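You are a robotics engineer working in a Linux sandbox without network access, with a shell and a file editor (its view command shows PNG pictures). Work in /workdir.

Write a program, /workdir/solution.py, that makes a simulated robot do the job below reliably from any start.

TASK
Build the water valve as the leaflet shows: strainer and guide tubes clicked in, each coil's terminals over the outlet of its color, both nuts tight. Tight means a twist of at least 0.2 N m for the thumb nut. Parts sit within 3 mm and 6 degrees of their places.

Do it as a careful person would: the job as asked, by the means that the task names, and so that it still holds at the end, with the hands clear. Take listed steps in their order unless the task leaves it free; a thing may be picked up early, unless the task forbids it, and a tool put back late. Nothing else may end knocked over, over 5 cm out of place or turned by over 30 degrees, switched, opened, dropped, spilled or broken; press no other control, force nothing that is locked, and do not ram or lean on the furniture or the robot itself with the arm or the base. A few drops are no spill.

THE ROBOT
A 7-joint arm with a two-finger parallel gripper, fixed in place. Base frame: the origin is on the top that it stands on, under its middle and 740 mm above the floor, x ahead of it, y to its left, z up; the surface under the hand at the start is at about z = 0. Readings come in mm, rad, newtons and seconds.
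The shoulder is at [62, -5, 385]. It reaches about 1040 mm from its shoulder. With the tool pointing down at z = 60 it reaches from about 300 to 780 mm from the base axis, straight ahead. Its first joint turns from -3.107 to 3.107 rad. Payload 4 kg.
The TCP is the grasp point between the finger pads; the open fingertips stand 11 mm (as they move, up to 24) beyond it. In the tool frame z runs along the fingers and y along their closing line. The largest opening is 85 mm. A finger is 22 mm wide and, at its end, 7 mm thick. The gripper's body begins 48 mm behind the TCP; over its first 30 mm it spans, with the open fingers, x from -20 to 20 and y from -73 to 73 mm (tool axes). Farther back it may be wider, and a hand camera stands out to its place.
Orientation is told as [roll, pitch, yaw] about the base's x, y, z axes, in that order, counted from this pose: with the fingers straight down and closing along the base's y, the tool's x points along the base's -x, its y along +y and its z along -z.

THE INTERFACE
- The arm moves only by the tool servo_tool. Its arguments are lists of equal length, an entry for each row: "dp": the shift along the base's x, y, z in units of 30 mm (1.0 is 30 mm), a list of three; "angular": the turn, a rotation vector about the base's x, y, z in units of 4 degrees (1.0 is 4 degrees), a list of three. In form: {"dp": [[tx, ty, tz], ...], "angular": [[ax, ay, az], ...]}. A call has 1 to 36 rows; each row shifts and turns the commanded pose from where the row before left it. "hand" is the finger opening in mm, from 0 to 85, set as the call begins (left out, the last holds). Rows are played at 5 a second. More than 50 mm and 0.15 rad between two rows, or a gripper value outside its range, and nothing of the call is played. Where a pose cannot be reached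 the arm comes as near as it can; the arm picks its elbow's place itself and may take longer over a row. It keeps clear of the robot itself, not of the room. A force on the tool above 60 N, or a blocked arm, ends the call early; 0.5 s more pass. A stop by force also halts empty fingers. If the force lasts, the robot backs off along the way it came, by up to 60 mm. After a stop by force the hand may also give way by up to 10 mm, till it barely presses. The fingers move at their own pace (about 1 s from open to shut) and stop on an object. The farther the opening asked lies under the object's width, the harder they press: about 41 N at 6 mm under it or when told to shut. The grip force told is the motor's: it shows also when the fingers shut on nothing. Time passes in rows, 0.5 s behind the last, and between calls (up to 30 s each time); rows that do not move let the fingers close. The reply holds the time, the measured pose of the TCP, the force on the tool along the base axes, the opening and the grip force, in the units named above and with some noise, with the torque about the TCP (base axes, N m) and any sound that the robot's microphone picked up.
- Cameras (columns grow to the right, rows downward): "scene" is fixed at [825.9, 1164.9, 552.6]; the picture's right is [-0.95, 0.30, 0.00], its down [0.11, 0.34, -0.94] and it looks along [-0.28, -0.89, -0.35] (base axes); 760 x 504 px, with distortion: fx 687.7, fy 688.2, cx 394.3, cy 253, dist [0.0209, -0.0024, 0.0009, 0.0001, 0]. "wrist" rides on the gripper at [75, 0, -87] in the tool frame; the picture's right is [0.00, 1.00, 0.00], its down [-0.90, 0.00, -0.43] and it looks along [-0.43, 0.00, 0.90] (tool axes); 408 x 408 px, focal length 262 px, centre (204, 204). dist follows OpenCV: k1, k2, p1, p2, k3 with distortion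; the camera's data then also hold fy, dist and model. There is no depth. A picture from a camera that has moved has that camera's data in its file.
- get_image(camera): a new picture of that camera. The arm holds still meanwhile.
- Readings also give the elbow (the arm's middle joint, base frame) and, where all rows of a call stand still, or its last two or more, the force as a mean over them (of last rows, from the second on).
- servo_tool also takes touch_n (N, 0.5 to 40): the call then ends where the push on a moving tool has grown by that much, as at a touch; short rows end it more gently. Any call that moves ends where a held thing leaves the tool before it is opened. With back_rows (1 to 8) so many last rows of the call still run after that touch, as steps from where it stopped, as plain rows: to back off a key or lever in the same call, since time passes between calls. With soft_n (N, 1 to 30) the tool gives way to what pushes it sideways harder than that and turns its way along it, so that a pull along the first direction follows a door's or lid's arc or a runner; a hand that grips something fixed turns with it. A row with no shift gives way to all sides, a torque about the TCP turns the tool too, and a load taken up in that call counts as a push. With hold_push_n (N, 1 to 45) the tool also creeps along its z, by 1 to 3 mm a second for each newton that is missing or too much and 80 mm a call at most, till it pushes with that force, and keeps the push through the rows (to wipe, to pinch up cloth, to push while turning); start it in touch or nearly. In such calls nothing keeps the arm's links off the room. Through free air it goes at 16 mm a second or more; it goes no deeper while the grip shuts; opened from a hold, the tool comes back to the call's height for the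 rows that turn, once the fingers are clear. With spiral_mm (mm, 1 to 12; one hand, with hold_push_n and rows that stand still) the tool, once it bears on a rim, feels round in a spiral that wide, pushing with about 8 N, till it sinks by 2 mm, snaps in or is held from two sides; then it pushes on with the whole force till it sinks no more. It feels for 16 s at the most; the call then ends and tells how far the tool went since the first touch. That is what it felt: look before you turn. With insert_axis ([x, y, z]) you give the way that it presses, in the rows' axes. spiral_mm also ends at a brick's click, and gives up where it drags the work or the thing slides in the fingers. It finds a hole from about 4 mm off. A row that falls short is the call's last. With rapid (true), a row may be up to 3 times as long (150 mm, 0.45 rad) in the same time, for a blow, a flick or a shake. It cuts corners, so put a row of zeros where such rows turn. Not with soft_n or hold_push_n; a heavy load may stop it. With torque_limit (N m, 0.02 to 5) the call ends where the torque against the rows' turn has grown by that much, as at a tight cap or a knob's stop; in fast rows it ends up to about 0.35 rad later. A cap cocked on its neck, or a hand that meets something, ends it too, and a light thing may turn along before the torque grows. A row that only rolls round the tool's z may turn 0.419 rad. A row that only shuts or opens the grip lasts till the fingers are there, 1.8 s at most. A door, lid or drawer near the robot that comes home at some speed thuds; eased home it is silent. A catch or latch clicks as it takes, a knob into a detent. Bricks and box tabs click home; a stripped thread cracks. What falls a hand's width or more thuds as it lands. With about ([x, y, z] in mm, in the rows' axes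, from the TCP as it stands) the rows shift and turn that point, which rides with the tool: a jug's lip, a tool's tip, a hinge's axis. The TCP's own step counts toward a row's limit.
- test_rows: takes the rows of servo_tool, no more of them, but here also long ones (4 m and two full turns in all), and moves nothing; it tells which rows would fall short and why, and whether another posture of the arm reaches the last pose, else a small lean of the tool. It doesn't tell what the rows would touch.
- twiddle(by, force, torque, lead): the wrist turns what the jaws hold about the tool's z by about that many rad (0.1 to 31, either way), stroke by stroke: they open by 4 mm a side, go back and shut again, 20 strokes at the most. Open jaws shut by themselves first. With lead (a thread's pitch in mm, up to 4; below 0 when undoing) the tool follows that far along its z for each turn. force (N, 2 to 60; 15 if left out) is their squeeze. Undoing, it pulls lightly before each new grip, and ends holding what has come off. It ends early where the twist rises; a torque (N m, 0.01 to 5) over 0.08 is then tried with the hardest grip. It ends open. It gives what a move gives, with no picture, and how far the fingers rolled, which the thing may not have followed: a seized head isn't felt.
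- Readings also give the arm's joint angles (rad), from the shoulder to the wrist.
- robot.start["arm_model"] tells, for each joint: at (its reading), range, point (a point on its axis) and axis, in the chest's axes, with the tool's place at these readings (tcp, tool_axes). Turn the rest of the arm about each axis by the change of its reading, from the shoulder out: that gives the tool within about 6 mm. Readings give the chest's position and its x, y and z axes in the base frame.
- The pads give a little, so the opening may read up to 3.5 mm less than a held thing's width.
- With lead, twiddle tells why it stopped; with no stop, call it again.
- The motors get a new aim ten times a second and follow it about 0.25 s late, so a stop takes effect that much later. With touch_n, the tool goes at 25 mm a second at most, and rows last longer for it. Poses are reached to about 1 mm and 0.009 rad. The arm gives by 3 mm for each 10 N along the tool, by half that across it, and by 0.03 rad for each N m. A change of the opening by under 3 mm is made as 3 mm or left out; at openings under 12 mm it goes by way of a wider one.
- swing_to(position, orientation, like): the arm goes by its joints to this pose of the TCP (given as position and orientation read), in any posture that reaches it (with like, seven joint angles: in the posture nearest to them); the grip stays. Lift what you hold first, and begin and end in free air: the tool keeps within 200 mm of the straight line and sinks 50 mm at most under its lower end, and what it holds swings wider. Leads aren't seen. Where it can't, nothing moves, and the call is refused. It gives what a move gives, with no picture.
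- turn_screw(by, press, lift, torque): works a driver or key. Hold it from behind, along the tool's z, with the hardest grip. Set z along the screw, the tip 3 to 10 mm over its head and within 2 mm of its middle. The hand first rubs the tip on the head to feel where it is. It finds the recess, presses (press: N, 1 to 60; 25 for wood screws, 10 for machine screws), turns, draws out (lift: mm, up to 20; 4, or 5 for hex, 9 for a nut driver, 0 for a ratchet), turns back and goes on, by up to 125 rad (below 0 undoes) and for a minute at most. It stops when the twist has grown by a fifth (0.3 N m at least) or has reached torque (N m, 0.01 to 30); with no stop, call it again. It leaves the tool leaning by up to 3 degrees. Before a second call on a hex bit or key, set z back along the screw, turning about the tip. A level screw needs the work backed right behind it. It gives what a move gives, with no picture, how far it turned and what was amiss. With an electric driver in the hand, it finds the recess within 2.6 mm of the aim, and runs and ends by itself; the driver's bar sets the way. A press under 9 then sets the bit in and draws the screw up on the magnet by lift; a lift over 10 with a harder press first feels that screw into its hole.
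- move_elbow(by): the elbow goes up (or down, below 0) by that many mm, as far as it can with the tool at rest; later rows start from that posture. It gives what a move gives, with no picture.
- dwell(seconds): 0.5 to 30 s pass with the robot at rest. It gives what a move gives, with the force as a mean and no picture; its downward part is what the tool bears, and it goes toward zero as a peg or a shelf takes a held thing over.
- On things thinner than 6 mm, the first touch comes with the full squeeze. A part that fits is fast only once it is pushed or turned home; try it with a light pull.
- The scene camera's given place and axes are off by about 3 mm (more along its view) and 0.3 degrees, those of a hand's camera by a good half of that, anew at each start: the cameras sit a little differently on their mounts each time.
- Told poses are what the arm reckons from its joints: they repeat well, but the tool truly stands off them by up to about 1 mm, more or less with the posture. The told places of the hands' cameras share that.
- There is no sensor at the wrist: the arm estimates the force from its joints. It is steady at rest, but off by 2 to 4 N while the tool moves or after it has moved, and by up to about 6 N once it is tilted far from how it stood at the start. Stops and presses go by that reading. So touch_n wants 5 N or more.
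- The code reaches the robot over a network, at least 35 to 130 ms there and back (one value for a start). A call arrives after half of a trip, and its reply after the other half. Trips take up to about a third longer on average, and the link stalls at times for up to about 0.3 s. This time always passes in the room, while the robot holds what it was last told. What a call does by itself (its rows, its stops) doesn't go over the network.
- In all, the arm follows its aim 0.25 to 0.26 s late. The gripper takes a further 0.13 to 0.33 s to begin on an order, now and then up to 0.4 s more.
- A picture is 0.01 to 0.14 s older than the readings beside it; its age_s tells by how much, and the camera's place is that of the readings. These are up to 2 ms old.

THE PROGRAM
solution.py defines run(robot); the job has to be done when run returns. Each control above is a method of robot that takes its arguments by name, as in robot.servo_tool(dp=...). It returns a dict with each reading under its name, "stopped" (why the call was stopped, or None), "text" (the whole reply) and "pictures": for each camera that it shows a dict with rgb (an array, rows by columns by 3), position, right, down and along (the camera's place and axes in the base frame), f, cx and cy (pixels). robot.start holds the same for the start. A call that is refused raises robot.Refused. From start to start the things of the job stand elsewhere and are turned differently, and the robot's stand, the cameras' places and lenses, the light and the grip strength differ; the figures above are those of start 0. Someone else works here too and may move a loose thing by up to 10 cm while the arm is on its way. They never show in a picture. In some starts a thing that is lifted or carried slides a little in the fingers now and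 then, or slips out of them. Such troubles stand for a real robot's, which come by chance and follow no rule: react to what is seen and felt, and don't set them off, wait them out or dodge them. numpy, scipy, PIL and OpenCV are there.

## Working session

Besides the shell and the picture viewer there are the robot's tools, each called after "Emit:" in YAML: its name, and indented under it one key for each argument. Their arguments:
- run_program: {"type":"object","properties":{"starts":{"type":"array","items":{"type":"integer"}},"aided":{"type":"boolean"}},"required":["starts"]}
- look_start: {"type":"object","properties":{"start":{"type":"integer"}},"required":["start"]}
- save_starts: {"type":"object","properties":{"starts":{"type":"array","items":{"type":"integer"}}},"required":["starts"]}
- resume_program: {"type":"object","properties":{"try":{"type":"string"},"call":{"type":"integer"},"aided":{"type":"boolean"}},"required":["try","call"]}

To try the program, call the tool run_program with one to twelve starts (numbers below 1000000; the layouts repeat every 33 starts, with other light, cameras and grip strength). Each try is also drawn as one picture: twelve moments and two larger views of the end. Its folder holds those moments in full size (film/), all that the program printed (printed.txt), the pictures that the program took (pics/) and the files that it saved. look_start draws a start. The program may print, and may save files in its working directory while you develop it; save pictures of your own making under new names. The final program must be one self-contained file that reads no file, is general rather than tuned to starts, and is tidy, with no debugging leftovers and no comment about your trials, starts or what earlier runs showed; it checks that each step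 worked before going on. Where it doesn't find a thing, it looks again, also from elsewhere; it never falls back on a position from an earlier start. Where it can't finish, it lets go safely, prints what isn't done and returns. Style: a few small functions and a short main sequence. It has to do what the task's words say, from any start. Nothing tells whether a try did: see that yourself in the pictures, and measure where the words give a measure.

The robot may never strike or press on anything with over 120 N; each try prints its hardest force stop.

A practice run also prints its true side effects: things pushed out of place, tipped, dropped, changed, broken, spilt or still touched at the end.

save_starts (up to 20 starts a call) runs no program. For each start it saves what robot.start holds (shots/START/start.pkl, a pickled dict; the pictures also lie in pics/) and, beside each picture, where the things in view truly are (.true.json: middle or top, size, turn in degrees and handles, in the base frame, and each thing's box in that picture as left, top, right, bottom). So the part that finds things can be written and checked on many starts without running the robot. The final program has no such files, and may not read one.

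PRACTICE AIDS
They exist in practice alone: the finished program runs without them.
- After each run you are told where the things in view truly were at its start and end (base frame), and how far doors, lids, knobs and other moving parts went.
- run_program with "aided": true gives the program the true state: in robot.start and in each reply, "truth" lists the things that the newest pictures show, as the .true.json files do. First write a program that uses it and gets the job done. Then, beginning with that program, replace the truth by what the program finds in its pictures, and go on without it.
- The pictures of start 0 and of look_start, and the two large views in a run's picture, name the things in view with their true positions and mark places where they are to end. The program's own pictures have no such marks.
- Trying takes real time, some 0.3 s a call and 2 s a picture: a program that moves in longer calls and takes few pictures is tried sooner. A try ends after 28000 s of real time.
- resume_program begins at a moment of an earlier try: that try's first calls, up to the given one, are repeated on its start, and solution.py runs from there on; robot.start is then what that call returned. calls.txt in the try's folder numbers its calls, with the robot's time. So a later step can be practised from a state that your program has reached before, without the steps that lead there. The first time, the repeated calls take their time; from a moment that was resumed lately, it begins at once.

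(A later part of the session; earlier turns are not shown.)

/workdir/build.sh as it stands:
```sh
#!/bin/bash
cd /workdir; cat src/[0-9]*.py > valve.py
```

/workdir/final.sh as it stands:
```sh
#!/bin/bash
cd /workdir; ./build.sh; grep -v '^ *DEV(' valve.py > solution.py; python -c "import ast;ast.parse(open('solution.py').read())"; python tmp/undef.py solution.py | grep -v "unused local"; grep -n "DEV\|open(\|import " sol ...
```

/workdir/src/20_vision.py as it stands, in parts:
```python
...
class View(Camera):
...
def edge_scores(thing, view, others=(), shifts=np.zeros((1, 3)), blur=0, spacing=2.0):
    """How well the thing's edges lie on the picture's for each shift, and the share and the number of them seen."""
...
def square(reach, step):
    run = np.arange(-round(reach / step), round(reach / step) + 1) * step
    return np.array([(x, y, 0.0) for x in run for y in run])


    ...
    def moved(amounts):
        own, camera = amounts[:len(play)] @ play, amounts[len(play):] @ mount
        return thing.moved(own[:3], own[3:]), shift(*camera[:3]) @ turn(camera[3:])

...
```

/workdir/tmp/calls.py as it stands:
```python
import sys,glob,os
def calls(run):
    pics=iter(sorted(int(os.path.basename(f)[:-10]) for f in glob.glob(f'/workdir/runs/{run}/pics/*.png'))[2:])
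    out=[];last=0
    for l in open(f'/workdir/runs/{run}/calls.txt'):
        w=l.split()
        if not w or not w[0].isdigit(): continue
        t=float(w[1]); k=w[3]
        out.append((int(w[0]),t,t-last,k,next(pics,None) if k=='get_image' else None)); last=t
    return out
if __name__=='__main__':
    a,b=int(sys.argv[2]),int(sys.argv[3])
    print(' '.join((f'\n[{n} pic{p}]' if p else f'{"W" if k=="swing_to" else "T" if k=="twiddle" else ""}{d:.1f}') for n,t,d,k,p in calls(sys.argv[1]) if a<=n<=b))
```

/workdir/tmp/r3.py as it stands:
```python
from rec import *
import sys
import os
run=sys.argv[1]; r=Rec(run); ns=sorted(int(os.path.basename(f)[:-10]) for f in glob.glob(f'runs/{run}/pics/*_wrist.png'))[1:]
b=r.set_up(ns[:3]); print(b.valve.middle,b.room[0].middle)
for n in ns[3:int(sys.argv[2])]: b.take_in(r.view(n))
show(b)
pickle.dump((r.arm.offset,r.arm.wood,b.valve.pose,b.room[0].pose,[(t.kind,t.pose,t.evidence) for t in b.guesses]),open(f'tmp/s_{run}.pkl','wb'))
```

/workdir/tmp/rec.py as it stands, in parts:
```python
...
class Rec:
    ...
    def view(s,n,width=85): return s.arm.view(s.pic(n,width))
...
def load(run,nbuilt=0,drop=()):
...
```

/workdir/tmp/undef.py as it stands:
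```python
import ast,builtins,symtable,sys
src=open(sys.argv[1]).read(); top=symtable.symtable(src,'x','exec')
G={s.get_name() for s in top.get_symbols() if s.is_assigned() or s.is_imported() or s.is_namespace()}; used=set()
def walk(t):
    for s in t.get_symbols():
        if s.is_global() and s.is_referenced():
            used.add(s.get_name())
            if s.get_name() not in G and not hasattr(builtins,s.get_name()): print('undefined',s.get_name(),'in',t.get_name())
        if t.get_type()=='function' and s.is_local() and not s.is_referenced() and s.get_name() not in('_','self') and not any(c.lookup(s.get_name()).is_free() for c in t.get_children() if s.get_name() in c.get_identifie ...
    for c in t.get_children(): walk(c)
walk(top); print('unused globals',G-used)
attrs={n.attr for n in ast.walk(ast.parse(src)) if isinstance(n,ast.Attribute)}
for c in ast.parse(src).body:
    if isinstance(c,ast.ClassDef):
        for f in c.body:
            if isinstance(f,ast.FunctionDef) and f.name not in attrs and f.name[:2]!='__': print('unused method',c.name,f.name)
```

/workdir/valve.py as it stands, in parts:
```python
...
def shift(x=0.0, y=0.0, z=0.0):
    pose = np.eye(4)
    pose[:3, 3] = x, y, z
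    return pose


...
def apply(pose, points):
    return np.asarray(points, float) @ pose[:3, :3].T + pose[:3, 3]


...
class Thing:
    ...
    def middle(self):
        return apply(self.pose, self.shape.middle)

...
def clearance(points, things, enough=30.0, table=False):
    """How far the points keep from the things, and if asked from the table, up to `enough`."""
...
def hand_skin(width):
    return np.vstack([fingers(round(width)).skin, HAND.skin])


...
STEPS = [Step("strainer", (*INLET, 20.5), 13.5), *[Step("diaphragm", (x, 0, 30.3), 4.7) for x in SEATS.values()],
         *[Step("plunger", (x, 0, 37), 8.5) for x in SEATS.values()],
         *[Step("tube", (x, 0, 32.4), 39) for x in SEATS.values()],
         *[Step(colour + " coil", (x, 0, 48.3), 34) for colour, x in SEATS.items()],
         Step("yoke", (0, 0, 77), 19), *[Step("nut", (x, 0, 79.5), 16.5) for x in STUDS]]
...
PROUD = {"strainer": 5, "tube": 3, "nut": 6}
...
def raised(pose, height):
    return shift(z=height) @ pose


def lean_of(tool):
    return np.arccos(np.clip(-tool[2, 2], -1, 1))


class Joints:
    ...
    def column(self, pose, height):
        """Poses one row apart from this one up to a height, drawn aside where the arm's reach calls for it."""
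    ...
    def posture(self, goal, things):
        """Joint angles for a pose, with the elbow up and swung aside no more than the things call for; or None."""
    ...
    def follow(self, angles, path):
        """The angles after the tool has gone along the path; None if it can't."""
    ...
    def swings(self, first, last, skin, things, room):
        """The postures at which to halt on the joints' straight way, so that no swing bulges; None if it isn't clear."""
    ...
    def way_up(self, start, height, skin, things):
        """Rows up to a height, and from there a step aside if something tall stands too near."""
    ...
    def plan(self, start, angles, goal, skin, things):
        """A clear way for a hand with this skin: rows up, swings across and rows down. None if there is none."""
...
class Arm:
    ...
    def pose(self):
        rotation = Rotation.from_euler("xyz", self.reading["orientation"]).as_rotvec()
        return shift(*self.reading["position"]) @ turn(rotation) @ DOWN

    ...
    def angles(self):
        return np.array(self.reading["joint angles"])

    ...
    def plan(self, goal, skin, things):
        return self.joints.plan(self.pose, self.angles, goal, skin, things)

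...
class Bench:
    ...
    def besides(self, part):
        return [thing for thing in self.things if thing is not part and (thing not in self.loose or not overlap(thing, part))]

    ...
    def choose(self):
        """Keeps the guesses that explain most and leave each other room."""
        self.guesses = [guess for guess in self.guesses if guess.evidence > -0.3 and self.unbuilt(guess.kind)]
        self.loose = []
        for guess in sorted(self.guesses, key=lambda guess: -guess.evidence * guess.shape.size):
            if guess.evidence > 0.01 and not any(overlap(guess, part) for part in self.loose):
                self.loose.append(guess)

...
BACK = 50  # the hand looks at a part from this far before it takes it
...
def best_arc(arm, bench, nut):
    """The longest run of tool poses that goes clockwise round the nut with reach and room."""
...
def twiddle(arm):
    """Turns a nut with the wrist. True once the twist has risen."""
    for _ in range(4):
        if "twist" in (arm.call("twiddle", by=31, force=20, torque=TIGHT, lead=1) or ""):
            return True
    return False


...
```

Emit:
run_program:
  starts: [1048,1049,1050,1051,1052,1053,1054,1055,1056,1057,1058,1059]

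```text
start 1048: the program ran to its end; ended at 1025 s after 368 calls; force stops 0; side effects: none; picture: runs/034_start1048/film.png
truly, at the start (base frame, mm): diaphragm middle [597.0, 2.0, 8.0], turned -31.0 degrees; valve plunger middle [510.0, 142.0, 17.0], turned -94.0 degrees; blue coil middle [225.0, 4.0, 14.0], turned -84.0 degrees; diaphragm middle [372.0, 291.0, 8.0], turned 44.0 degrees; valve plunger middle [509.0, 188.0, 17.0], turned 45.0 degrees; green coil middle [103.0, -279.0, 14.0], turned -155.0 degrees; diaphragm middle [740.0, 192.0, 8.0], turned 7.0 degrees; valve plunger middle [479.0, -63.0, 17.0], turned 104.0 degrees; brown coil middle [137.0, -350.0, 14.0], turned 89.0 degrees; coil yoke middle [270.0, -452.0, 7.0], turned -162.0 degrees; guide tube middle [732.0, 48.0, 12.0], turned 165.0 degrees; guide tube middle [437.0, 31.0, 14.0], turned -47.0 degrees; guide tube middle [626.0, 68.0, 12.0], turned -82.0 degrees; thumb nut middle [474.0, -159.0, 9.0], turned 105.0 degrees; thumb nut middle [250.0, -161.0, 9.0], turned 153.0 degrees; inlet strainer middle [356.0, 106.0, 14.0], turned -36.0 degrees
truly, at the end (base frame, mm): blue coil middle [380.0, -32.0, 62.0], turned -133.0 degrees; green coil middle [348.0, -64.0, 62.0], turned -137.0 degrees; brown coil middle [315.0, -97.0, 62.0], turned -135.0 degrees; coil yoke middle [350.0, -66.0, 83.0], turned -135.0 degrees; guide tube middle [318.0, -100.0, 58.0], turned 108.0 degrees; guide tube middle [383.0, -34.0, 58.0], turned -46.0 degrees; guide tube middle [350.0, -67.0, 58.0], turned -77.0 degrees; thumb nut middle [291.0, -126.0, 88.0], turned 86.0 degrees; thumb nut middle [409.0, -8.0, 88.0], turned 140.0 degrees; inlet strainer middle [387.0,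 -104.0, 37.0], turned -87.0 degrees; leaflet middle [551.0, -268.0, 133.0], turned -135.0 degrees; plunger holder middle [569.0, 96.0, 8.0], turned -135.0 degrees
the valve is built

start 1049: the program ran to its end; ended at 2486 s after 1075 calls; force stops 0; side effects: none; picture: runs/034_start1049/film.png
truly, at the start (base frame, mm): diaphragm middle [482.0, 61.0, 8.0], turned 60.0 degrees; valve plunger middle [622.0, 114.0, 17.0], turned 106.0 degrees; blue coil middle [308.0, 247.0, 14.0], turned -35.0 degrees; diaphragm middle [289.0, 351.0, 8.0], turned 44.0 degrees; valve plunger middle [413.0, 67.0, 20.0], turned 128.0 degrees; green coil middle [257.0, -253.0, 14.0], turned -139.0 degrees; diaphragm middle [680.0, 179.0, 8.0], turned -169.0 degrees; valve plunger middle [479.0, 310.0, 17.0], turned -148.0 degrees; brown coil middle [222.0, -41.0, 14.0], turned 124.0 degrees; coil yoke middle [114.0, -267.0, 7.0], turned -59.0 degrees; guide tube middle [684.0, 375.0, 12.0], turned 79.0 degrees; guide tube middle [757.0, 40.0, 12.0], turned 92.0 degrees; guide tube middle [376.0, 215.0, 12.0], turned 67.0 degrees; thumb nut middle [310.0, -153.0, 9.0], turned -59.0 degrees; thumb nut middle [211.0, 79.0, 9.0], turned -166.0 degrees; inlet strainer middle [452.0, 172.0, 14.0], turned -13.0 degrees
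truly, at the end (base frame, mm): blue coil middle [380.0, 110.0, 62.0], turned -134.0 degrees; green coil middle [347.0, 77.0, 62.0], turned -135.0 degrees; brown coil middle [315.0, 45.0, 62.0], turned -133.0 degrees; coil yoke middle [350.0, 75.0, 84.0], turned 45.0 degrees; guide tube middle [317.0, 42.0, 58.0], turned 112.0 degrees; guide tube middle [350.0, 74.0, 58.0], turned 120.0 degrees; guide tube middle [383.0, 107.0, 58.0], turned 32.0 degrees; thumb nut middle [291.0, 15.0, 88.0], turned -57.0 degrees; thumb nut middle [409.0, 134.0, 88.0], turned -167.0 degrees; inlet strainer middle [387.0, 38.0, 37.0], turned -38.0 degrees; leaflet middle [512.0, -159.0, 133.0], turned -135.0 degrees; plunger holder middle [569.0, 237.0, 8.0], turned -135.0 degrees
the fingers did not close on the diaphragm
the plunger slipped out of the fingers
the plunger is not where it was seen
the plunger is not where it was seen
the plunger is not where it was seen
the plunger is not where it was seen
the plunger is not where it was seen
there is no way to get at the plunger
the plunger is not where it was seen
the plunger is not where it was seen
the plunger is not where it was seen
the plunger is not where it was seen
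the tube slipped out of the fingers
the valve is built

start 1050: the program ran to its end; ended at 1113 s after 419 calls; force stops 0; side effects: none; picture: runs/034_start1050/film.png
truly, at the start (base frame, mm): diaphragm middle [414.0, 118.0, 8.0], turned -169.0 degrees; valve plunger middle [246.0, 136.0, 17.0], turned -29.0 degrees; blue coil middle [803.0, -171.0, 14.0], turned 163.0 degrees; diaphragm middle [421.0, -165.0, 8.0], turned -122.0 degrees; valve plunger middle [173.0, 101.0, 17.0], turned 140.0 degrees; green coil middle [800.0, -311.0, 14.0], turned 41.0 degrees; diaphragm middle [319.0, 356.0, 8.0], turned -27.0 degrees; valve plunger middle [336.0, 419.0, 17.0], turned 151.0 degrees; brown coil middle [809.0, -46.0, 14.0], turned -57.0 degrees; coil yoke middle [693.0, -177.0, 7.0], turned -36.0 degrees; guide tube middle [208.0, -77.0, 12.0], turned 44.0 degrees; guide tube middle [113.0, 280.0, 12.0], turned -127.0 degrees; guide tube middle [540.0, 66.0, 12.0], turned 136.0 degrees; thumb nut middle [626.0, -383.0, 9.0], turned 130.0 degrees; thumb nut middle [521.0, -170.0, 9.0], turned 4.0 degrees; inlet strainer middle [432.0, 49.0, 17.0], turned 158.0 degrees
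truly, at the end (base frame, mm): blue coil middle [421.0, -9.0, 62.0], turned -45.0 degrees; green coil middle [454.0, -42.0, 62.0], turned -46.0 degrees; brown coil middle [486.0, -74.0, 62.0], turned -45.0 degrees; coil yoke middle [456.0, -40.0, 83.0], turned -45.0 degrees; guide tube middle [456.0, -39.0, 58.0], turned 75.0 degrees; guide tube middle [489.0, -72.0, 58.0], turned 74.0 degrees; guide tube middle [424.0, -6.0, 58.0], turned 105.0 degrees; thumb nut middle [515.0, -98.0, 88.0], turned 152.0 degrees; thumb nut middle [397.0, 20.0, 88.0], turned 41.0 degrees; inlet strainer middle [493.0, -2.0, 37.0], turned 154.0 degrees; leaflet middle [606.0, 204.0, 133.0], turned -42.0 degrees; plunger holder middle [293.0, 180.0, 8.0], turned -45.0 degrees
the plunger is not where it was seen
the valve is built

start 1051: the program ran to its end; ended at 1045 s after 362 calls; force stops 0; side effects: none; picture: runs/034_start1051/film.png
truly, at the start (base frame, mm): diaphragm middle [488.0, 65.0, 8.0], turned -69.0 degrees; valve plunger middle [450.0, 31.0, 17.0], turned 42.0 degrees; blue coil middle [442.0, -210.0, 14.0], turned 70.0 degrees; diaphragm middle [372.0, 14.0, 8.0], turned 96.0 degrees; valve plunger middle [585.0, -119.0, 20.0], turned -161.0 degrees; green coil middle [679.0, -179.0, 14.0], turned -126.0 degrees; diaphragm middle [412.0, 230.0, 8.0], turned -93.0 degrees; valve plunger middle [631.0, -61.0, 17.0], turned 26.0 degrees; brown coil middle [752.0, -127.0, 14.0], turned -115.0 degrees; coil yoke middle [688.0, -313.0, 7.0], turned -37.0 degrees; guide tube middle [462.0, 138.0, 12.0], turned 84.0 degrees; guide tube middle [160.0, -6.0, 12.0], turned -103.0 degrees; guide tube middle [587.0, 33.0, 12.0], turned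 -168.0 degrees; thumb nut middle [873.0, -200.0, 9.0], turned 9.0 degrees; thumb nut middle [878.0, -387.0, 9.0], turned -17.0 degrees; inlet strainer middle [302.0, 295.0, 14.0], turned 160.0 degrees
truly, at the end (base frame, mm): blue coil middle [492.0, -80.0, 62.0], turned -44.0 degrees; green coil middle [525.0, -112.0, 62.0], turned -45.0 degrees; brown coil middle [557.0, -145.0, 62.0], turned -43.0 degrees; coil yoke middle [527.0, -110.0, 83.0], turned -45.0 degrees; guide tube middle [527.0, -110.0, 58.0], turned -15.0 degrees; guide tube middle [559.0, -142.0, 58.0], turned -73.0 degrees; guide tube middle [494.0, -77.0, 58.0], turned 92.0 degrees; thumb nut middle [467.0, -50.0, 88.0], turned 31.0 degrees; thumb nut middle [586.0, -169.0, 88.0], turned -18.0 degrees; inlet strainer middle [564.0, -73.0, 37.0], turned 58.0 degrees; leaflet middle [741.0, 91.0, 133.0], turned -45.0 degrees; plunger holder middle [364.0, 110.0, 8.0], turned -45.0 degrees
the tube slipped out of the fingers
the valve is built

start 1052: the program ran to its end; ended at 1022 s after 356 calls; force stops 0; side effects: none; picture: runs/034_start1052/film.png
truly, at the start (base frame, mm): diaphragm middle [485.0, -116.0, 8.0], turned -160.0 degrees; valve plunger middle [512.0, 60.0, 20.0], turned -45.0 degrees; blue coil middle [403.0, -119.0, 14.0], turned -17.0 degrees; diaphragm middle [513.0, 235.0, 8.0], turned -2.0 degrees; valve plunger middle [781.0, 267.0, 17.0], turned -63.0 degrees; green coil middle [384.0, -285.0, 14.0], turned -30.0 degrees; diaphragm middle [775.0, 40.0, 8.0], turned -75.0 degrees; valve plunger middle [801.0, 306.0, 17.0], turned 77.0 degrees; brown coil middle [67.0, -189.0, 14.0], turned -155.0 degrees; coil yoke middle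 [300.0, -198.0, 7.0], turned 9.0 degrees; guide tube middle [380.0, 62.0, 12.0], turned -69.0 degrees; guide tube middle [568.0, -37.0, 12.0], turned 135.0 degrees; guide tube middle [404.0, 212.0, 12.0], turned -163.0 degrees; thumb nut middle [233.0, -337.0, 9.0], turned -124.0 degrees; thumb nut middle [347.0, -334.0, 9.0], turned -159.0 degrees; inlet strainer middle [570.0, 307.0, 14.0], turned 54.0 degrees
truly, at the end (base frame, mm): blue coil middle [486.0, 74.0, 62.0], turned -133.0 degrees; green coil middle [454.0, 42.0, 62.0], turned -135.0 degrees; brown coil middle [421.0, 9.0, 62.0], turned -134.0 degrees; coil yoke middle [456.0, 40.0, 83.0], turned 45.0 degrees; guide tube middle [489.0, 72.0, 58.0], turned 89.0 degrees; guide tube middle [424.0, 7.0, 58.0], turned 106.0 degrees; guide tube middle [456.0, 39.0, 58.0], turned 135.0 degrees; thumb nut middle [397.0, -20.0, 88.0], turned -41.0 degrees; thumb nut middle [515.0, 98.0, 88.0], turned -103.0 degrees; inlet strainer middle [493.0, 2.0, 37.0], turned 26.0 degrees; leaflet middle [635.0, -183.0, 133.0], turned -133.0 degrees; plunger holder middle [675.0, 202.0, 8.0], turned -135.0 degrees
the valve is built

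start 1053: the program ran to its end; ended at 1124 s after 439 calls; force stops 0; side effects: none; picture: runs/034_start1053/film.png
truly, at the start (base frame, mm): diaphragm middle [660.0, 248.0, 8.0], turned 25.0 degrees; valve plunger middle [589.0, 226.0, 20.0], turned -42.0 degrees; blue coil middle [405.0, -99.0, 14.0], turned 1.0 degrees; diaphragm middle [731.0, 431.0, 8.0], turned -164.0 degrees; valve plunger middle [640.0, 101.0, 17.0], turned 83.0 degrees; green coil middle [441.0, -20.0, 14.0], turned -159.0 degrees; diaphragm middle [389.0, 186.0, 8.0], turned -82.0 degrees; valve plunger middle [594.0, 358.0, 17.0], turned 14.0 degrees; brown coil middle [386.0, -239.0, 14.0], turned 136.0 degrees; coil yoke middle [338.0, 4.0, 7.0], turned -118.0 degrees; guide tube middle [457.0, 418.0, 12.0], turned 137.0 degrees; guide tube middle [792.0, 554.0, 12.0], turned 143.0 degrees; guide tube middle [575.0, 436.0, 12.0], turned 133.0 degrees; thumb nut middle [349.0, -146.0, 9.0], turned -12.0 degrees; thumb nut middle [602.0, 63.0, 9.0], turned 39.0 degrees; inlet strainer middle [730.0, 227.0, 14.0], turned -165.0 degrees
truly, at the end (base frame, mm): blue coil middle [557.0, 215.0, 62.0], turned -135.0 degrees; green coil middle [524.0, 183.0, 62.0], turned -135.0 degrees; brown coil middle [492.0, 151.0, 62.0], turned -134.0 degrees; coil yoke middle [527.0, 180.0, 84.0], turned -135.0 degrees; guide tube middle [559.0, 213.0, 58.0], turned 121.0 degrees; guide tube middle [494.0, 148.0, 58.0], turned 105.0 degrees; guide tube middle [527.0, 180.0, 58.0], turned 122.0 degrees; thumb nut middle [467.0, 121.0, 88.0], turned 44.0 degrees; thumb nut middle [586.0, 240.0, 88.0], turned 53.0 degrees; inlet strainer middle [564.0, 144.0, 37.0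], turned -164.0 degrees; leaflet middle [678.0, -75.0, 133.0], turned -134.0 degrees; plunger holder middle [746.0, 343.0, 8.0], turned -135.0 degrees
the valve is built

start 1054: the program ran to its end; ended at 1031 s after 374 calls; force stops 0; side effects: none; picture: runs/034_start1054/film.png
truly, at the start (base frame, mm): diaphragm middle [644.0, 274.0, 8.0], turned -41.0 degrees; valve plunger middle [554.0, 13.0, 17.0], turned 155.0 degrees; blue coil middle [448.0, -130.0, 14.0], turned 41.0 degrees; diaphragm middle [592.0, 27.0, 8.0], turned 120.0 degrees; valve plunger middle [746.0, 187.0, 17.0], turned -44.0 degrees; green coil middle [241.0, -25.0, 14.0], turned 105.0 degrees; diaphragm middle [737.0, -13.0, 8.0], turned -140.0 degrees; valve plunger middle [567.0, 210.0, 17.0], turned 165.0 degrees; brown coil middle [299.0, -307.0, 14.0], turned 161.0 degrees; coil yoke middle [199.0, -400.0, 7.0], turned 165.0 degrees; guide tube middle [786.0, 142.0, 12.0], turned -32.0 degrees; guide tube middle [409.0, 267.0, 12.0], turned 105.0 degrees; guide tube middle [394.0, 88.0, 12.0], turned -66.0 degrees; thumb nut middle [252.0, -175.0, 9.0], turned 110.0 degrees; thumb nut middle [523.0, -64.0, 9.0], turned 152.0 degrees; inlet strainer middle [400.0, -188.0, 14.0], turned 69.0 degrees
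truly, at the end (base frame, mm): blue coil middle [415.0, 3.0, 62.0], turned -135.0 degrees; green coil middle [383.0, -29.0, 62.0], turned -133.0 degrees; brown coil middle [350.0, -62.0, 62.0], turned -136.0 degrees; coil yoke middle [386.0, -31.0, 83.0], turned -135.0 degrees; guide tube middle [353.0, -64.0, 58.0], turned -44.0 degrees; guide tube middle [385.0, -32.0, 58.0], turned 89.0 degrees; guide tube middle [418.0, 1.0, 58.0], turned -29.0 degrees; thumb nut middle [326.0, -91.0, 88.0], turned 137.0 degrees; thumb nut middle [445.0, 28.0, 88.0], turned 139.0 degrees; inlet strainer middle [422.0, -68.0, 37.0], turned 93.0 degrees; leaflet middle [587.0, -242.0, 133.0], turned -134.0 degrees; plunger holder middle [605.0, 131.0, 8.0], turned -135.0 degrees
the diaphragm slipped out of the fingers
the valve is built

start 1055: the program ran to its end; ended at 1215 s after 439 calls; force stops 0; side effects: none; picture: runs/034_start1055/film.png
truly, at the start (base frame, mm): diaphragm middle [176.0, 335.0, 8.0], turned -159.0 degrees; valve plunger middle [16.0, 578.0, 17.0], turned -84.0 degrees; blue coil middle [331.0, 203.0, 14.0], turned 164.0 degrees; diaphragm middle [241.0, 760.0, 8.0], turned 96.0 degrees; valve plunger middle [294.0, 347.0, 20.0], turned -109.0 degrees; diaphragm middle [158.0, 519.0, 8.0], turned -44.0 degrees; valve plunger middle [403.0, 388.0, 17.0], turned -175.0 degrees; brown coil middle [513.0, 41.0, 14.0], turned 76.0 degrees; coil yoke middle [384.0, -99.0, 7.0], turned 26.0 degrees; guide tube middle [396.0, 634.0, 12.0], turned 29.0 degrees; guide tube middle [219.0, 426.0, 12.0], turned 21.0 degrees; guide tube middle [473.0, 708.0, 12.0], turned 127.0 degrees; thumb nut middle [353.0, 121.0, 9.0],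 turned -88.0 degrees; thumb nut middle [380.0, 287.0, 9.0], turned 45.0 degrees; inlet strainer middle [100.0, 587.0, 14.0], turned -16.0 degrees; plunger holder middle [285.0, 570.0, 8.0], turned -90.0 degrees
truly, at the end (base frame, mm): blue coil middle [242.0, 346.0, 62.0], turned -89.0 degrees; green coil middle [242.0, 299.0, 62.0], turned -90.0 degrees; brown coil middle [242.0, 254.0, 62.0], turned -93.0 degrees; coil yoke middle [245.0, 300.0, 84.0], turned 90.0 degrees; guide tube middle [245.0, 300.0, 58.0], turned -156.0 degrees; guide tube middle [245.0, 346.0, 58.0], turned 121.0 degrees; guide tube middle [245.0, 254.0, 58.0], turned 135.0 degrees; thumb nut middle [245.0, 216.0, 88.0], turned -88.0 degrees; thumb nut middle [245.0, 384.0, 88.0], turned 41.0 degrees; inlet strainer middle [297.0, 300.0, 37.0], turned -76.0 degrees; leaflet middle [527.0, 338.0, 133.0], turned -88.0 degrees; plunger holder middle [285.0, 570.0, 8.0], turned -90.0 degrees
the tube slipped out of the fingers
the valve is built

start 1056: the program ran to its end; ended at 918 s after 354 calls; force stops 0; side effects: none; picture: runs/034_start1056/film.png
truly, at the start (base frame, mm): diaphragm middle [486.0, 94.0, 8.0], turned -96.0 degrees; valve plunger middle [392.0, 190.0, 17.0], turned -34.0 degrees; blue coil middle [414.0, -177.0, 14.0], turned 140.0 degrees; diaphragm middle [762.0, 233.0, 8.0], turned 114.0 degrees; valve plunger middle [585.0, 12.0, 17.0], turned -168.0 degrees; green coil middle [262.0, -48.0, 14.0], turned 143.0 degrees; diaphragm middle [342.0, 199.0, 8.0], turned 69.0 degrees; valve plunger middle [593.0, 297.0, 17.0], turned 1.0 degrees; brown coil middle [364.0, -413.0, 14.0], turned -119.0 degrees; coil yoke middle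 [215.0, -207.0, 7.0], turned 75.0 degrees; guide tube middle [367.0, 119.0, 12.0], turned -122.0 degrees; guide tube middle [734.0, 64.0, 12.0], turned 141.0 degrees; guide tube middle [576.0, 232.0, 12.0], turned -17.0 degrees; thumb nut middle [313.0, -275.0, 9.0], turned -61.0 degrees; thumb nut middle [185.0, -359.0, 9.0], turned 85.0 degrees; inlet strainer middle [309.0, 30.0, 14.0], turned -166.0 degrees
truly, at the end (base frame, mm): blue coil middle [416.0, 3.0, 62.0], turned -135.0 degrees; green coil middle [383.0, -29.0, 62.0], turned -135.0 degrees; brown coil middle [350.0, -62.0, 62.0], turned -135.0 degrees; coil yoke middle [386.0, -31.0, 84.0], turned -135.0 degrees; guide tube middle [418.0, 1.0, 58.0], turned 123.0 degrees; guide tube middle [353.0, -64.0, 58.0], turned 93.0 degrees; guide tube middle [385.0, -32.0, 58.0], turned -44.0 degrees; thumb nut middle [445.0, 28.0, 88.0], turned -20.0 degrees; thumb nut middle [185.0, -359.0, 9.0], turned 85.0 degrees; inlet strainer middle [422.0, -68.0, 37.0], turned 169.0 degrees; plunger holder middle [605.0, 131.0, 8.0], turned -135.0 degrees; leaflet middle [586.0, -232.0, 133.0], turned -135.0 degrees
the fingers did not close on the diaphragm
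the nut is not tight yet
there is no clear way for the hand
there is no clear way for the hand
there is no clear way for the hand
there is no clear way for the hand
there is no clear way for the hand
there is no clear way for the hand
there is no clear way for the hand
there is no clear way for the hand
there is no clear way for the hand
there is no clear way for the hand
there is no clear way for the hand
there is no clear way for the hand
there is no clear way for the hand
there is no clear way for the hand
there is no clear way for the hand
there is no clear way for the hand
there is no clear way for the hand
there is no clear way for the hand
there is no clear way for the hand
stopping: the nut could not be fitted
not done: nut, nut

start 1057: the program ran to its end; ended at 1056 s after 399 calls; force stops 0; side effects: none; picture: runs/034_start1057/film.png
truly, at the start (base frame, mm): diaphragm middle [348.0, 2.0, 8.0], turned 50.0 degrees; valve plunger middle [680.0, 40.0, 17.0], turned -8.0 degrees; blue coil middle [234.0, -311.0, 14.0], turned 161.0 degrees; diaphragm middle [405.0, 237.0, 8.0], turned 47.0 degrees; valve plunger middle [377.0, 49.0, 17.0], turned 45.0 degrees; green coil middle [155.0, -405.0, 14.0], turned -57.0 degrees; diaphragm middle [568.0, -72.0, 8.0], turned 43.0 degrees; valve plunger middle [368.0, 89.0, 17.0], turned -108.0 degrees; brown coil middle [184.0, -26.0, 14.0], turned -150.0 degrees; coil yoke middle [53.0, -312.0, 7.0], turned -119.0 degrees; guide tube middle [613.0, 125.0, 12.0], turned -76.0 degrees; guide tube middle [428.0, -140.0, 12.0], turned 68.0 degrees; guide tube middle [692.0, -118.0, 12.0], turned 164.0 degrees; thumb nut middle [382.0, -245.0, 9.0], turned -15.0 degrees; thumb nut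 middle [290.0, -288.0, 9.0], turned -110.0 degrees; inlet strainer middle [334.0, 197.0, 14.0], turned 135.0 degrees
truly, at the end (base frame, mm): blue coil middle [310.0, -103.0, 62.0], turned -134.0 degrees; green coil middle [277.0, -136.0, 62.0], turned -134.0 degrees; brown coil middle [244.0, -168.0, 62.0], turned -135.0 degrees; coil yoke middle [279.0, -138.0, 83.0], turned -135.0 degrees; guide tube middle [247.0, -170.0, 58.0], turned 152.0 degrees; guide tube middle [312.0, -105.0, 58.0], turned 136.0 degrees; guide tube middle [279.0, -138.0, 58.0], turned 57.0 degrees; thumb nut middle [339.0, -78.0, 88.0], turned 19.0 degrees; thumb nut middle [220.0, -197.0, 88.0], turned -122.0 degrees; inlet strainer middle [316.0, -175.0, 37.0], turned 76.0 degrees; leaflet middle [474.0, -350.0, 133.0], turned -134.0 degrees; plunger holder middle [499.0, 25.0, 8.0], turned -135.0 degrees
the diaphragm slipped out of the fingers
the valve is built

start 1058: the program ran to its end; ended at 1129 s after 424 calls; force stops 0; side effects: none; picture: runs/034_start1058/film.png
truly, at the start (base frame, mm): diaphragm middle [162.0, 618.0, 8.0], turned -167.0 degrees; valve plunger middle [260.0, 656.0, 17.0], turned -35.0 degrees; blue coil middle [498.0, -5.0, 14.0], turned 32.0 degrees; diaphragm middle [132.0, 363.0, 8.0], turned 64.0 degrees; valve plunger middle [352.0, 755.0, 17.0], turned -112.0 degrees; green coil middle [177.0, 107.0, 14.0], turned -106.0 degrees; diaphragm middle [375.0, 495.0, 8.0], turned 167.0 degrees; valve plunger middle [476.0, 575.0, 17.0], turned 148.0 degrees; brown coil middle [403.0, 239.0, 14.0], turned 125.0 degrees; coil yoke middle [317.0, 36.0, 7.0], turned -88.0 degrees; guide tube middle [409.0, 400.0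, 12.0], turned -30.0 degrees; guide tube middle [106.0, 543.0, 12.0], turned 36.0 degrees; guide tube middle [293.0, 815.0, 12.0], turned 124.0 degrees; thumb nut middle [368.0, 24.0, 9.0], turned -6.0 degrees; thumb nut middle [206.0, -49.0, 9.0], turned 79.0 degrees; inlet strainer middle [420.0, 479.0, 14.0], turned -171.0 degrees
truly, at the end (base frame, mm): blue coil middle [291.0, 396.0, 62.0], turned -90.0 degrees; green coil middle [291.0, 350.0, 62.0], turned -90.0 degrees; brown coil middle [292.0, 304.0, 62.0], turned -90.0 degrees; coil yoke middle [295.0, 350.0, 84.0], turned -90.0 degrees; guide tube middle [295.0, 396.0, 58.0], turned 152.0 degrees; guide tube middle [295.0, 350.0, 58.0], turned 58.0 degrees; guide tube middle [295.0, 304.0, 58.0], turned 135.0 degrees; thumb nut middle [295.0, 434.0, 88.0], turned 52.0 degrees; thumb nut middle [295.0, 266.0, 88.0], turned 59.0 degrees; inlet strainer middle [347.0, 350.0, 37.0], turned -167.0 degrees; leaflet middle [574.0, 319.0, 133.0], turned -94.0 degrees; plunger holder middle [335.0, 620.0, 8.0], turned -90.0 degrees
the plunger has slid too far in the fingers
the valve is built

start 1059: the program ran to its end; ended at 947 s after 334 calls; force stops 0; side effects: none; picture: runs/034_start1059/film.png
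truly, at the start (base frame, mm): diaphragm middle [456.0, 86.0, 8.0], turned -87.0 degrees; valve plunger middle [466.0, -45.0, 17.0], turned 161.0 degrees; blue coil middle [227.0, -26.0, 14.0], turned -81.0 degrees; diaphragm middle [688.0, 82.0, 8.0], turned -111.0 degrees; valve plunger middle [311.0, -151.0, 20.0], turned -159.0 degrees; green coil middle [256.0, -301.0, 14.0], turned -22.0 degrees; diaphragm middle [689.0, -68.0, 8.0], turned -7.0 degrees; valve plunger middle [241.0, -230.0, 17.0], turned -125.0 degrees; brown coil middle [444.0, -143.0, 14.0], turned 172.0 degrees; coil yoke middle [51.0, -260.0, 7.0], turned -126.0 degrees; guide tube middle [645.0, 192.0, 12.0], turned -82.0 degrees; guide tube middle [533.0, -67.0, 12.0], turned -146.0 degrees; guide tube middle [455.0, 215.0, 12.0], turned -173.0 degrees; thumb nut middle [178.0, -344.0, 9.0], turned 138.0 degrees; thumb nut middle [420.0, -203.0, 9.0], turned 79.0 degrees; inlet strainer middle [397.0, 57.0, 14.0], turned 137.0 degrees
truly, at the end (base frame, mm): blue coil middle [345.0, -67.0, 62.0], turned -137.0 degrees; green coil middle [312.0, -100.0, 62.0], turned -135.0 degrees; brown coil middle [279.0, -133.0, 62.0], turned -135.0 degrees; coil yoke middle [314.0, -103.0, 84.0], turned -135.0 degrees; guide tube middle [282.0, -135.0, 58.0], turned -62.0 degrees; guide tube middle [315.0, -102.0, 58.0], turned 60.0 degrees; guide tube middle [347.0, -70.0, 58.0], turned 105.0 degrees; thumb nut middle [255.0, -162.0, 88.0], turned -176.0 degrees; thumb nut middle [374.0, -43.0, 88.0], turned 121.0 degrees; inlet strainer middle [351.0, -139.0, 37.0], turned 78.0 degrees; leaflet middle [515.0, -303.0, 133.0], turned -135.0 degrees; plunger holder middle [534.0, 60.0, 8.0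], turned -135.0 degrees
the valve is built
```

Emit:
save_starts:
  starts: [1056,1049]

```text
shots/1056: start.pkl, pics/000_scene.true.json, pics/000_wrist.true.json
shots/1049: start.pkl, pics/000_scene.true.json, pics/000_wrist.true.json
```

```bash
cd /workdir; export PYTHONPATH=$PYTHONPATH:tmp; python tmp/calls.py 034_start1056 325 360; ls runs/034_start1056/pics/*.png | tail -3;  python tmp/r3.py 034_start1056 11 | head -1
```

```text
1.2 2.2 2.0 2.6 W5.8 0.8 
[331 pic372] 1.4 1.6 1.7 1.0 
[336 pic377] W4.6 1.3 
[339 pic380] 1.0 2.1 2.0 4.8 
[344 pic386] 1.1 1.5 T65.2 T60.4 T65.5 T62.0 1.2 
[352 pic398] 14.9 1.2
runs/034_start1056/pics/380_wrist.png
runs/034_start1056/pics/386_wrist.png
runs/034_start1056/pics/398_wrist.png
[386.38 -31.64  48.  ] [ 522.26 -173.19  131.74]
```

```bash
cd /workdir; export PYTHONPATH=$PYTHONPATH:tmp; cat > tmp/r12.py <<'E'
from rec import *
r,b=load('034_start1056',15); arm=r.arm
b.guesses=[t for t in b.guesses if t.kind in('holder',) or t.kind=='nut' and t.middle[0]<250]; b.choose()
for n in (386,398):
    v=r.view(n,32); print(n,arm.pose[:3,3].round(),np.degrees(lean_of(arm.pose)).round(1),arm.angles.round(2),arm.joints.limits[6])
step=STEPS[14]; nut=b.built[step]; print(nut.middle)
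low, high = (edge_scores(nut.moved(Z * up), v, b.besides(nut), square(1, 0.5))[0].max() for up in (0, PROUD["nut"])); print(low,high)
arc=best_arc(arm,b,nut); print(len(arc),lean_of(arc[0]))
start = raised(arc[len(arc) // 2], 3); goal=start @ shift(z=-BACK); skin=hand_skin(36); J=arm.joints; things=b.things
print('goal',goal[:3,3].round(),J.posture(goal,things).round(2), arm.plan(goal,skin,things) is not None)
for height in (0,110,150,200,260,340):
    rise=J.way_up(arm.pose,height,skin,things); over,*sink=*J.column(goal,max(height,goal[2,3]+10))[::-1],goal
    up=rise[-1] if rise else arm.pose; room=min(clearance(apply(p,skin),things,26,table=True) for p in (up,over))-2
    first,last=J.follow(arm.angles,rise),J.posture(over,things)
    print(height,round(room,1),first is not None,last is not None,J.follow(last,sink) is not None, first is not None and last is not None and J.swings(first,last,skin,things,room) is not None)
E
python tmp/r12.py; cat > tmp/g5.py <<'E'
import pickle,glob,numpy as np,re
for f in sorted(glob.glob('runs/02[56]*/log.pkl'))[:14]:
    fh=open(f,'rb'); out=[]; q=None
    while True:
        try: n,name,kw,r,t=pickle.load(fh)
        except Exception: break
        if name=='twiddle': out.append(f"q7 {q[6]:.1f}>{r['joint angles'][6]:.1f} "+(re.findall(r'by (?:about )?([-\d.]+) rad',r['text'])or['?'])[0]+('*' if r['stopped'] else '')); txt=r['text']
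        q=r.get('joint angles',q)
    print(f[5:-8],' | '.join(out))
print(txt[:700])
E
timeout 400 python tmp/g5.py | cut -c1-750
```

```text
386 [447.  29. 138.] 0.5 [ 0.07  0.62 -0.    2.04 -0.    0.49 -0.07] [-3.05  3.05]
398 [446.  28. 160.] 0.9 [0.09 0.57 0.01 2.04 0.01 0.53 2.23] [-3.05  3.05]
[445.76  27.78  88.1 ]
0.7349934507677232 0.3757988445231003
24 0.0
goal [446.  28. 161.] [ 0.07  0.57 -0.    2.04  0.    0.54 -0.02] True
0 24 True True True True
110 24 True True True True
150 24 True True True True
200 24 True True True True
260 24 True True True True
340 24 True True True True
025_start69 q7 -0.0>-2.8 ? | q7 -2.8>-2.8 ? | q7 -2.8>-1.9 ?* | q7 -1.6>-2.6 ? | q7 -2.6>-2.8 ? | q7 -2.8>-0.5 ?*
025_start71 q7 1.9>-2.6 ? | q7 -2.6>-2.8 ? | q7 -2.8>-0.9 ?* | q7 -0.1>-2.8 ? | q7 -2.8>-2.8 ? | q7 -2.8>-1.1 ?*
025_start72 q7 -2.2>-2.8 ? | q7 -2.8>-2.8 ? | q7 -2.8>-0.6 ?* | q7 -0.0>-2.8 ? | q7 -2.8>-2.7 ? | q7 -2.7>-1.2 ?*
025_start76 q7 0.3>-2.8 ? | q7 -2.8>-2.9 ? | q7 -2.9>-1.9 ?* | q7 -0.7>-2.6 ? | q7 -2.6>-2.8 ? | q7 -2.8>-1.7 ?*
025_start78 q7 -0.0>-3.0 ? | q7 -3.0>-3.0 ? | q7 -3.0>-1.8 ?* | q7 -0.1>-2.8 ? | q7 -2.8>-2.8 ? | q7 -2.8>-1.9 ?*
025_start80 q7 -0.1>-2.8 ? | q7 -2.8>-2.8 ? | q7 -2.8>-1.5 ?* | q7 -0.3>-2.6 ? | q7 -2.6>-2.6 ? | q7 -2.6>-0.7 ?*
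025_start82 q7 0.3>-2.8 ? | q7 -2.8>-2.8 ? | q7 -2.8>-1.5 ?* | q7 -0.9>-2.6 ? | q7 -2.6>-2.8 ? | q7 -2.8>-1.8 ?*
025_start84 q7 -0.1>-2.8 ? | q7 -2.8>-2.8 ? | q7 -2.8>-2.2 ?* | q7 -1.2>-2.8 ? | q7 -2.8>-2.8 ? | q7 -2.8>-0.9 ? | q7 -0.9>-1.0 ?*
025_start89 q7 0.8>-2.8 ? | q7 -2.8>-2.9 ? | q7 -2.9>-1.0 ?* | q7 -0.4>-2.6 ? | q7 -2.6>-2.8 ? | q7 -2.8>-1.5 ?*
025_start91 q7 -0.0>-2.8 ? | q7 -2.8>-2.7 ? | q7 -2.7>-1.8 ?* | q7 -2.4>-2.7 ? | q7 -2.7>-2.7 ? | q7 -2.7>-0.7 ?*
025_start97 q7 0.7>-2.8 ? | q7 -2.8>-2.8 ? | q7 -2.8>-0.9 ?* | q7 -0.3>-2.7 ? | q7 -2.7>-2.7 ? | q7 -2.7>-1.2 ?*
025_start98 q7 -0.0>-2.9 ? | q7 -2.9>-2.9 ? | q7 -2.9>-1.9 ?* | q7 -0.6>-2.7 ? | q7 -2.7>-2.8 ? | q7 -2.8>-1.6 ?*
026_start203 q7 -0.0>-2.8 ? | q7 -2.8>-2.9 ? | q7 -2.9>-1.5 ?* | q7 -0.8>-2.6 ? | q7 -2.6>-2.8 ? | q7 -2.8>-2.2 ?*
026_start204 
time: 1028.1
position: [325.8, -91.1, 105.6]
orientation: [-0.002, -0.007, -0.754]
ft_force: [-2.1, -0.5, -0.9]
mean force: [-1.97, -0.56, -0.98]
moment: [0.12, -0.36, -0.06]
width: 36.8
finger_force: 0.2
joint angles: [0.19, 0.719, 0.723, 2.429, -1.318, 0.463, -2.215]
elbow: [337.0, 45.9, 699.1]
chest position: [-0.1, -0.1, 384.8]
chest axes: [[1.0, 0.0, 0.0], [0.0, 1.0, 0.0], [0.0, 0.0, 1.0]]
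fingers rolled: 9.25
strokes: 5
stopped: the twist at the wrist rose to the torque asked for
```

```bash
cd /workdir; cat > tmp/g5.py <<'E'
import pickle,glob,numpy as np,re
np.set_printoptions(precision=1,suppress=True,linewidth=200)
Q=[]
for f in sorted(glob.glob('runs/02[356]*/log.pkl')):
    fh=open(f,'rb'); out=[]
    while True:
        try: n,name,kw,r,t=pickle.load(fh)
        except Exception: break
        if name=='twiddle':
            Q.append((f[5:-8],r.get('fingers rolled'),r.get('strokes'),r['stopped'],r['joint angles'],r['position'][2],r['text']))
pickle.dump(Q,open('tmp/Q.pkl','wb'))
for q in Q:
    if q[0] in('025_start84','025_start69'): print(q[0],q[1],q[2],q[3] and q[3][:40],np.array(q[4]),q[5])
print(Q[0][6][-330:])
Q.sort(key=lambda q:-abs(q[4][4]))
for q in Q[:6]: print(q[0],q[1],q[2],np.array(q[4]))
print(np.percentile([q[1] for q in Q if not q[3]],[0,5,50,100]))
E
timeout 500 python tmp/g5.py | cut -c1-300
```

```text
025_start69 16.581 6 None [ 0.5  0.8  0.9  2.3 -1.2  0.7 -2.8] 109.2
025_start69 15.708 6 None [ 0.5  0.8  0.9  2.3 -1.2  0.6 -2.8] 106.5
025_start69 6.091 5 the twist at the wrist rose to the torqu [ 0.4  0.7  0.7  2.3 -1.1  0.5 -1.9] 105.3
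025_start69 15.184 6 None [-0.3  0.6  0.6  2.5 -1.4  0.3 -2.6] 110.3
025_start69 12.741 5 None [-0.2  0.7  0.7  2.5 -1.4  0.4 -2.8] 108.5
025_start69 9.652 6 the twist at the wrist rose to the torqu [-0.4  0.6  0.4  2.5 -1.3  0.2 -0.5] 105.8
025_start84 15.882 6 None [ 0.7  1.   0.8  1.5 -0.8  1.  -2.8] 108.1
025_start84 15.708 6 None [ 0.7  1.   0.8  1.5 -0.8  0.9 -2.8] 105.6
025_start84 5.986 5 the twist at the wrist rose to the torqu [ 0.6  1.   0.6  1.5 -0.7  0.9 -2.2] 104.6
025_start84 15.359 6 None [ 0.7  0.9  0.8  2.  -1.   0.8 -2.8] 108.6
025_start84 12.566 5 None [ 0.7  0.9  0.9  2.  -1.   0.8 -2.8] 106.5
025_start84 11.065 6 None [ 0.3  0.7  0.3  2.  -0.5  0.5 -0.9] 104.7
025_start84 0.035 2 the twist at the wrist rose to the torqu [ 0.4  0.7  0.3  2.  -0.5  0.5 -1. ] 104.8
.7, 1.0, 1.0]
mean force: [-0.71, 0.99, 0.77]
moment: [-0.15, 0.07, -0.19]
width: 37.4
finger_force: 0.0
joint angles: [0.668, 0.866, 0.908, 2.101, -1.1, 0.752, -2.859]
elbow: [319.1, 193.9, 654.1]
chest position: [0.1, -0.2, 384.9]
chest axes: [[1.0, 0.0, 0.0], [0.0, 1.0, 0.0], [0.0, 0.0, 1.0]]
fingers rolled: 16.406
strokes: 6
023_start70 16.581 6 [-0.3  0.7  0.6  2.5 -1.5  0.3 -2.6]
026_start212 9.407 5 [-0.6  0.7  0.8  2.5 -1.4  0.5 -2.2]
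023_start70 15.708 6 [-0.3  0.7  0.6  2.5 -1.4  0.3 -2.7]
025_start80 15.708 6 [-0.5  0.8  0.9  2.5 -1.4  0.6 -2.6]
026_start212 12.566 5 [-0.6  0.8  0.9  2.5 -1.4  0.6 -2.6]
025_start69 15.184 6 [-0.3  0.6  0.6  2.5 -1.4  0.3 -2.6]
[11.1 12.6 15.7 18. ]
```

View /workdir/runs/034_start1056/film.png

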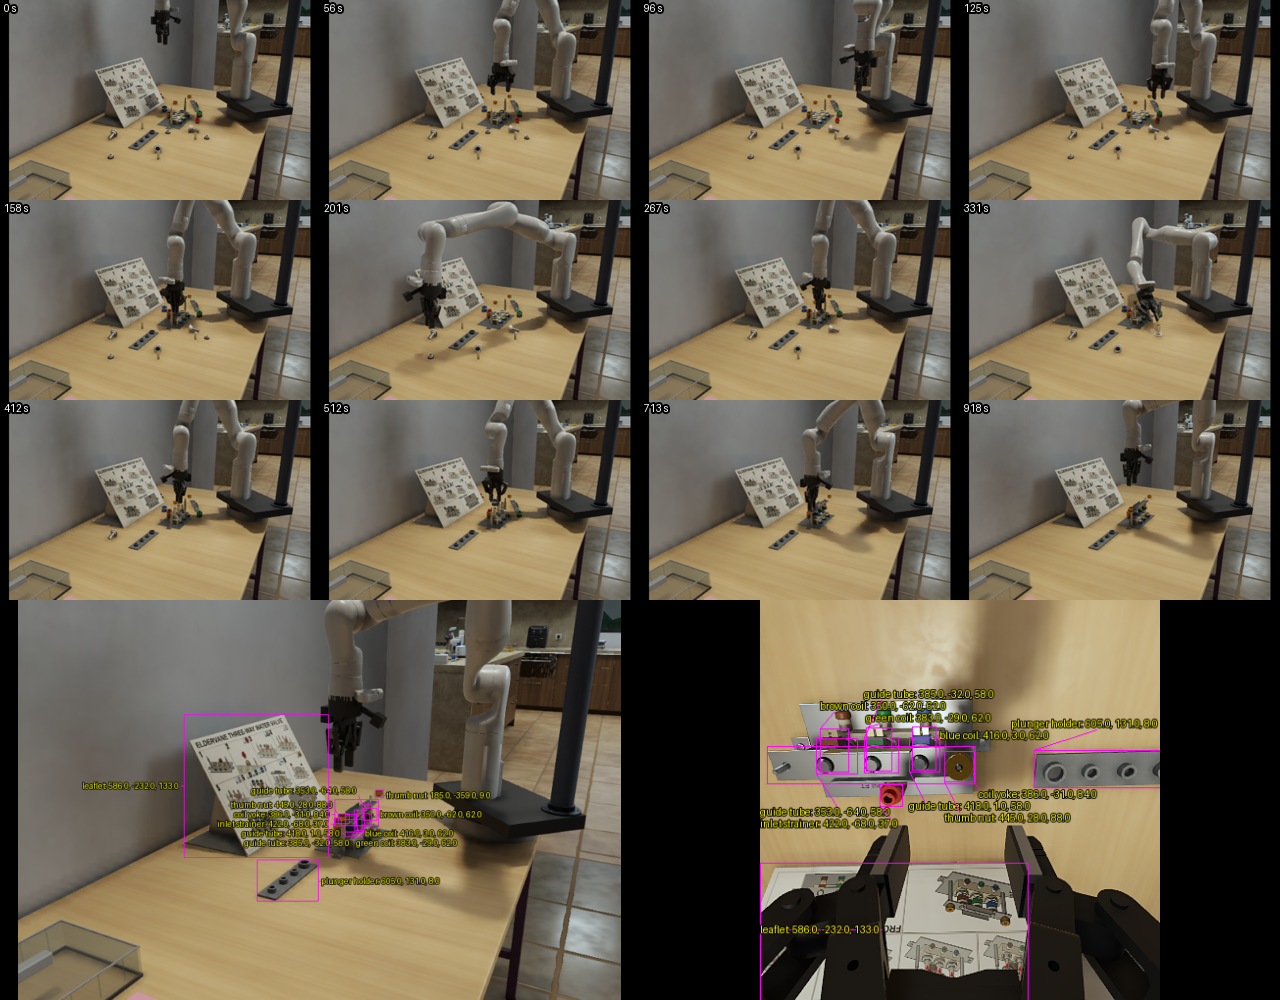

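```bash
cd /workdir; cat > solution.py <<'E'
import numpy as np
def run(robot):
    def show(r):
        print(r.get("fingers rolled"), r.get("strokes"), r["stopped"], np.round(r["position"], 1), np.round(r["joint angles"], 2), r["width"], r["moment"], r["ft_force"], r["finger_force"])
    show(robot.start)
    for i in range(6):
        r = robot.twiddle(by=31, force=20, torque=0.35, lead=1)
        show(r)
        if i == 3:
            print(r["text"][-420:])
        if r["stopped"]:
            break
E
```

```text
(no output)
```

Emit:
resume_program:
  try: "034_start1056"
  call: 346

```text
start 1056: the program ran to its end; ended at 860 s after 4 calls; force stops 0; side effects: none; picture: runs/036_start1056/film.png
truly, at the start (base frame, mm): diaphragm middle [486.0, 94.0, 8.0], turned -96.0 degrees; valve plunger middle [392.0, 190.0, 17.0], turned -34.0 degrees; blue coil middle [414.0, -177.0, 14.0], turned 140.0 degrees; diaphragm middle [762.0, 233.0, 8.0], turned 114.0 degrees; valve plunger middle [585.0, 12.0, 17.0], turned -168.0 degrees; green coil middle [262.0, -48.0, 14.0], turned 143.0 degrees; diaphragm middle [342.0, 199.0, 8.0], turned 69.0 degrees; valve plunger middle [593.0, 297.0, 17.0], turned 1.0 degrees; brown coil middle [364.0, -413.0, 14.0], turned -119.0 degrees; coil yoke middle [215.0, -207.0, 7.0], turned 75.0 degrees; guide tube middle [367.0, 119.0, 12.0], turned -122.0 degrees; guide tube middle [734.0, 64.0, 12.0], turned 141.0 degrees; guide tube middle [576.0, 232.0, 12.0], turned -17.0 degrees; thumb nut middle [313.0, -275.0, 9.0], turned -61.0 degrees; thumb nut middle [185.0, -359.0, 9.0], turned 85.0 degrees; inlet strainer middle [309.0, 30.0, 14.0], turned -166.0 degrees
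truly, at the end (base frame, mm): blue coil middle [416.0, 3.0, 62.0], turned -135.0 degrees; green coil middle [383.0, -29.0, 62.0], turned -135.0 degrees; brown coil middle [350.0, -62.0, 62.0], turned -135.0 degrees; coil yoke middle [386.0, -31.0, 84.0], turned -135.0 degrees; guide tube middle [418.0, 1.0, 58.0], turned 123.0 degrees; guide tube middle [353.0, -64.0, 58.0], turned 93.0 degrees; guide tube middle [385.0, -32.0, 58.0], turned -44.0 degrees; thumb nut middle [445.0, 28.0, 88.0], turned -17.0 degrees; thumb nut middle [185.0, -359.0, 9.0], turned 85.0 degrees; inlet strainer middle [422.0, -68.0, 37.0], turned 169.0 degrees; plunger holder middle [605.0, 131.0, 8.0], turned -135.0 degrees; leaflet middle [586.0, -232.0, 133.0], turned -135.0 degrees
None None stopped in row 1: the force on the tool changed by as much as was asked; the commanded pose now lies on the row's line, as far along as the tool got [445.7  27.5 113.4] [ 0.04  0.68 -0.04  2.06  0.07  0.41 -0.13] 24.7 [-0.1, -0.31, 0.17] [-2.5, 0.1, 0.2] 27.5
16.406 6 None [445.5  26.9 111.4] [ 0.68  0.87  0.92  2.1  -1.09  0.76 -2.87] 36.9 [-0.21, 0.0, 0.0] [-0.4, 0.6, -0.6] 0.1
12.566 5 None [445.5  27.1 111. ] [ 0.68  0.87  0.92  2.09 -1.08  0.75 -2.9 ] 38.0 [0.03, -0.21, 0.05] [-2.0, -1.6, -0.8] 0.1
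9.721 6 None [445.7  27.2 110.2] [ 0.63  0.83  0.82  2.09 -1.01  0.67 -2.47] 37.2 [-0.15, -0.02, 0.11] [-1.3, 0.5, 0.3] 0.1
0.017 2 the twist at the wrist rose to the torque asked for [445.7  27.3 110. ] [ 0.13  0.68  0.08  2.08 -0.11  0.38 -0.3 ] 37.2 [0.2, -0.14, 0.06] [-1.0, -2.3, 0.0] 0.1
007, 0.012, 2.81]
ft_force: [-1.0, -2.3, 0.0]
mean force: [-0.94, -2.34, -0.03]
moment: [0.2, -0.14, 0.06]
width: 37.2
finger_force: 0.1
joint angles: [0.134, 0.684, 0.08, 2.075, -0.11, 0.379, -0.302]
elbow: [325.0, 30.1, 711.0]
chest position: [0.1, 0.0, 384.8]
chest axes: [[1.0, 0.0, 0.0], [0.0, 1.0, 0.0], [0.0, 0.0, 1.0]]
fingers rolled: 0.017
strokes: 2
stopped: the twist at the wrist rose to the torque asked for
```

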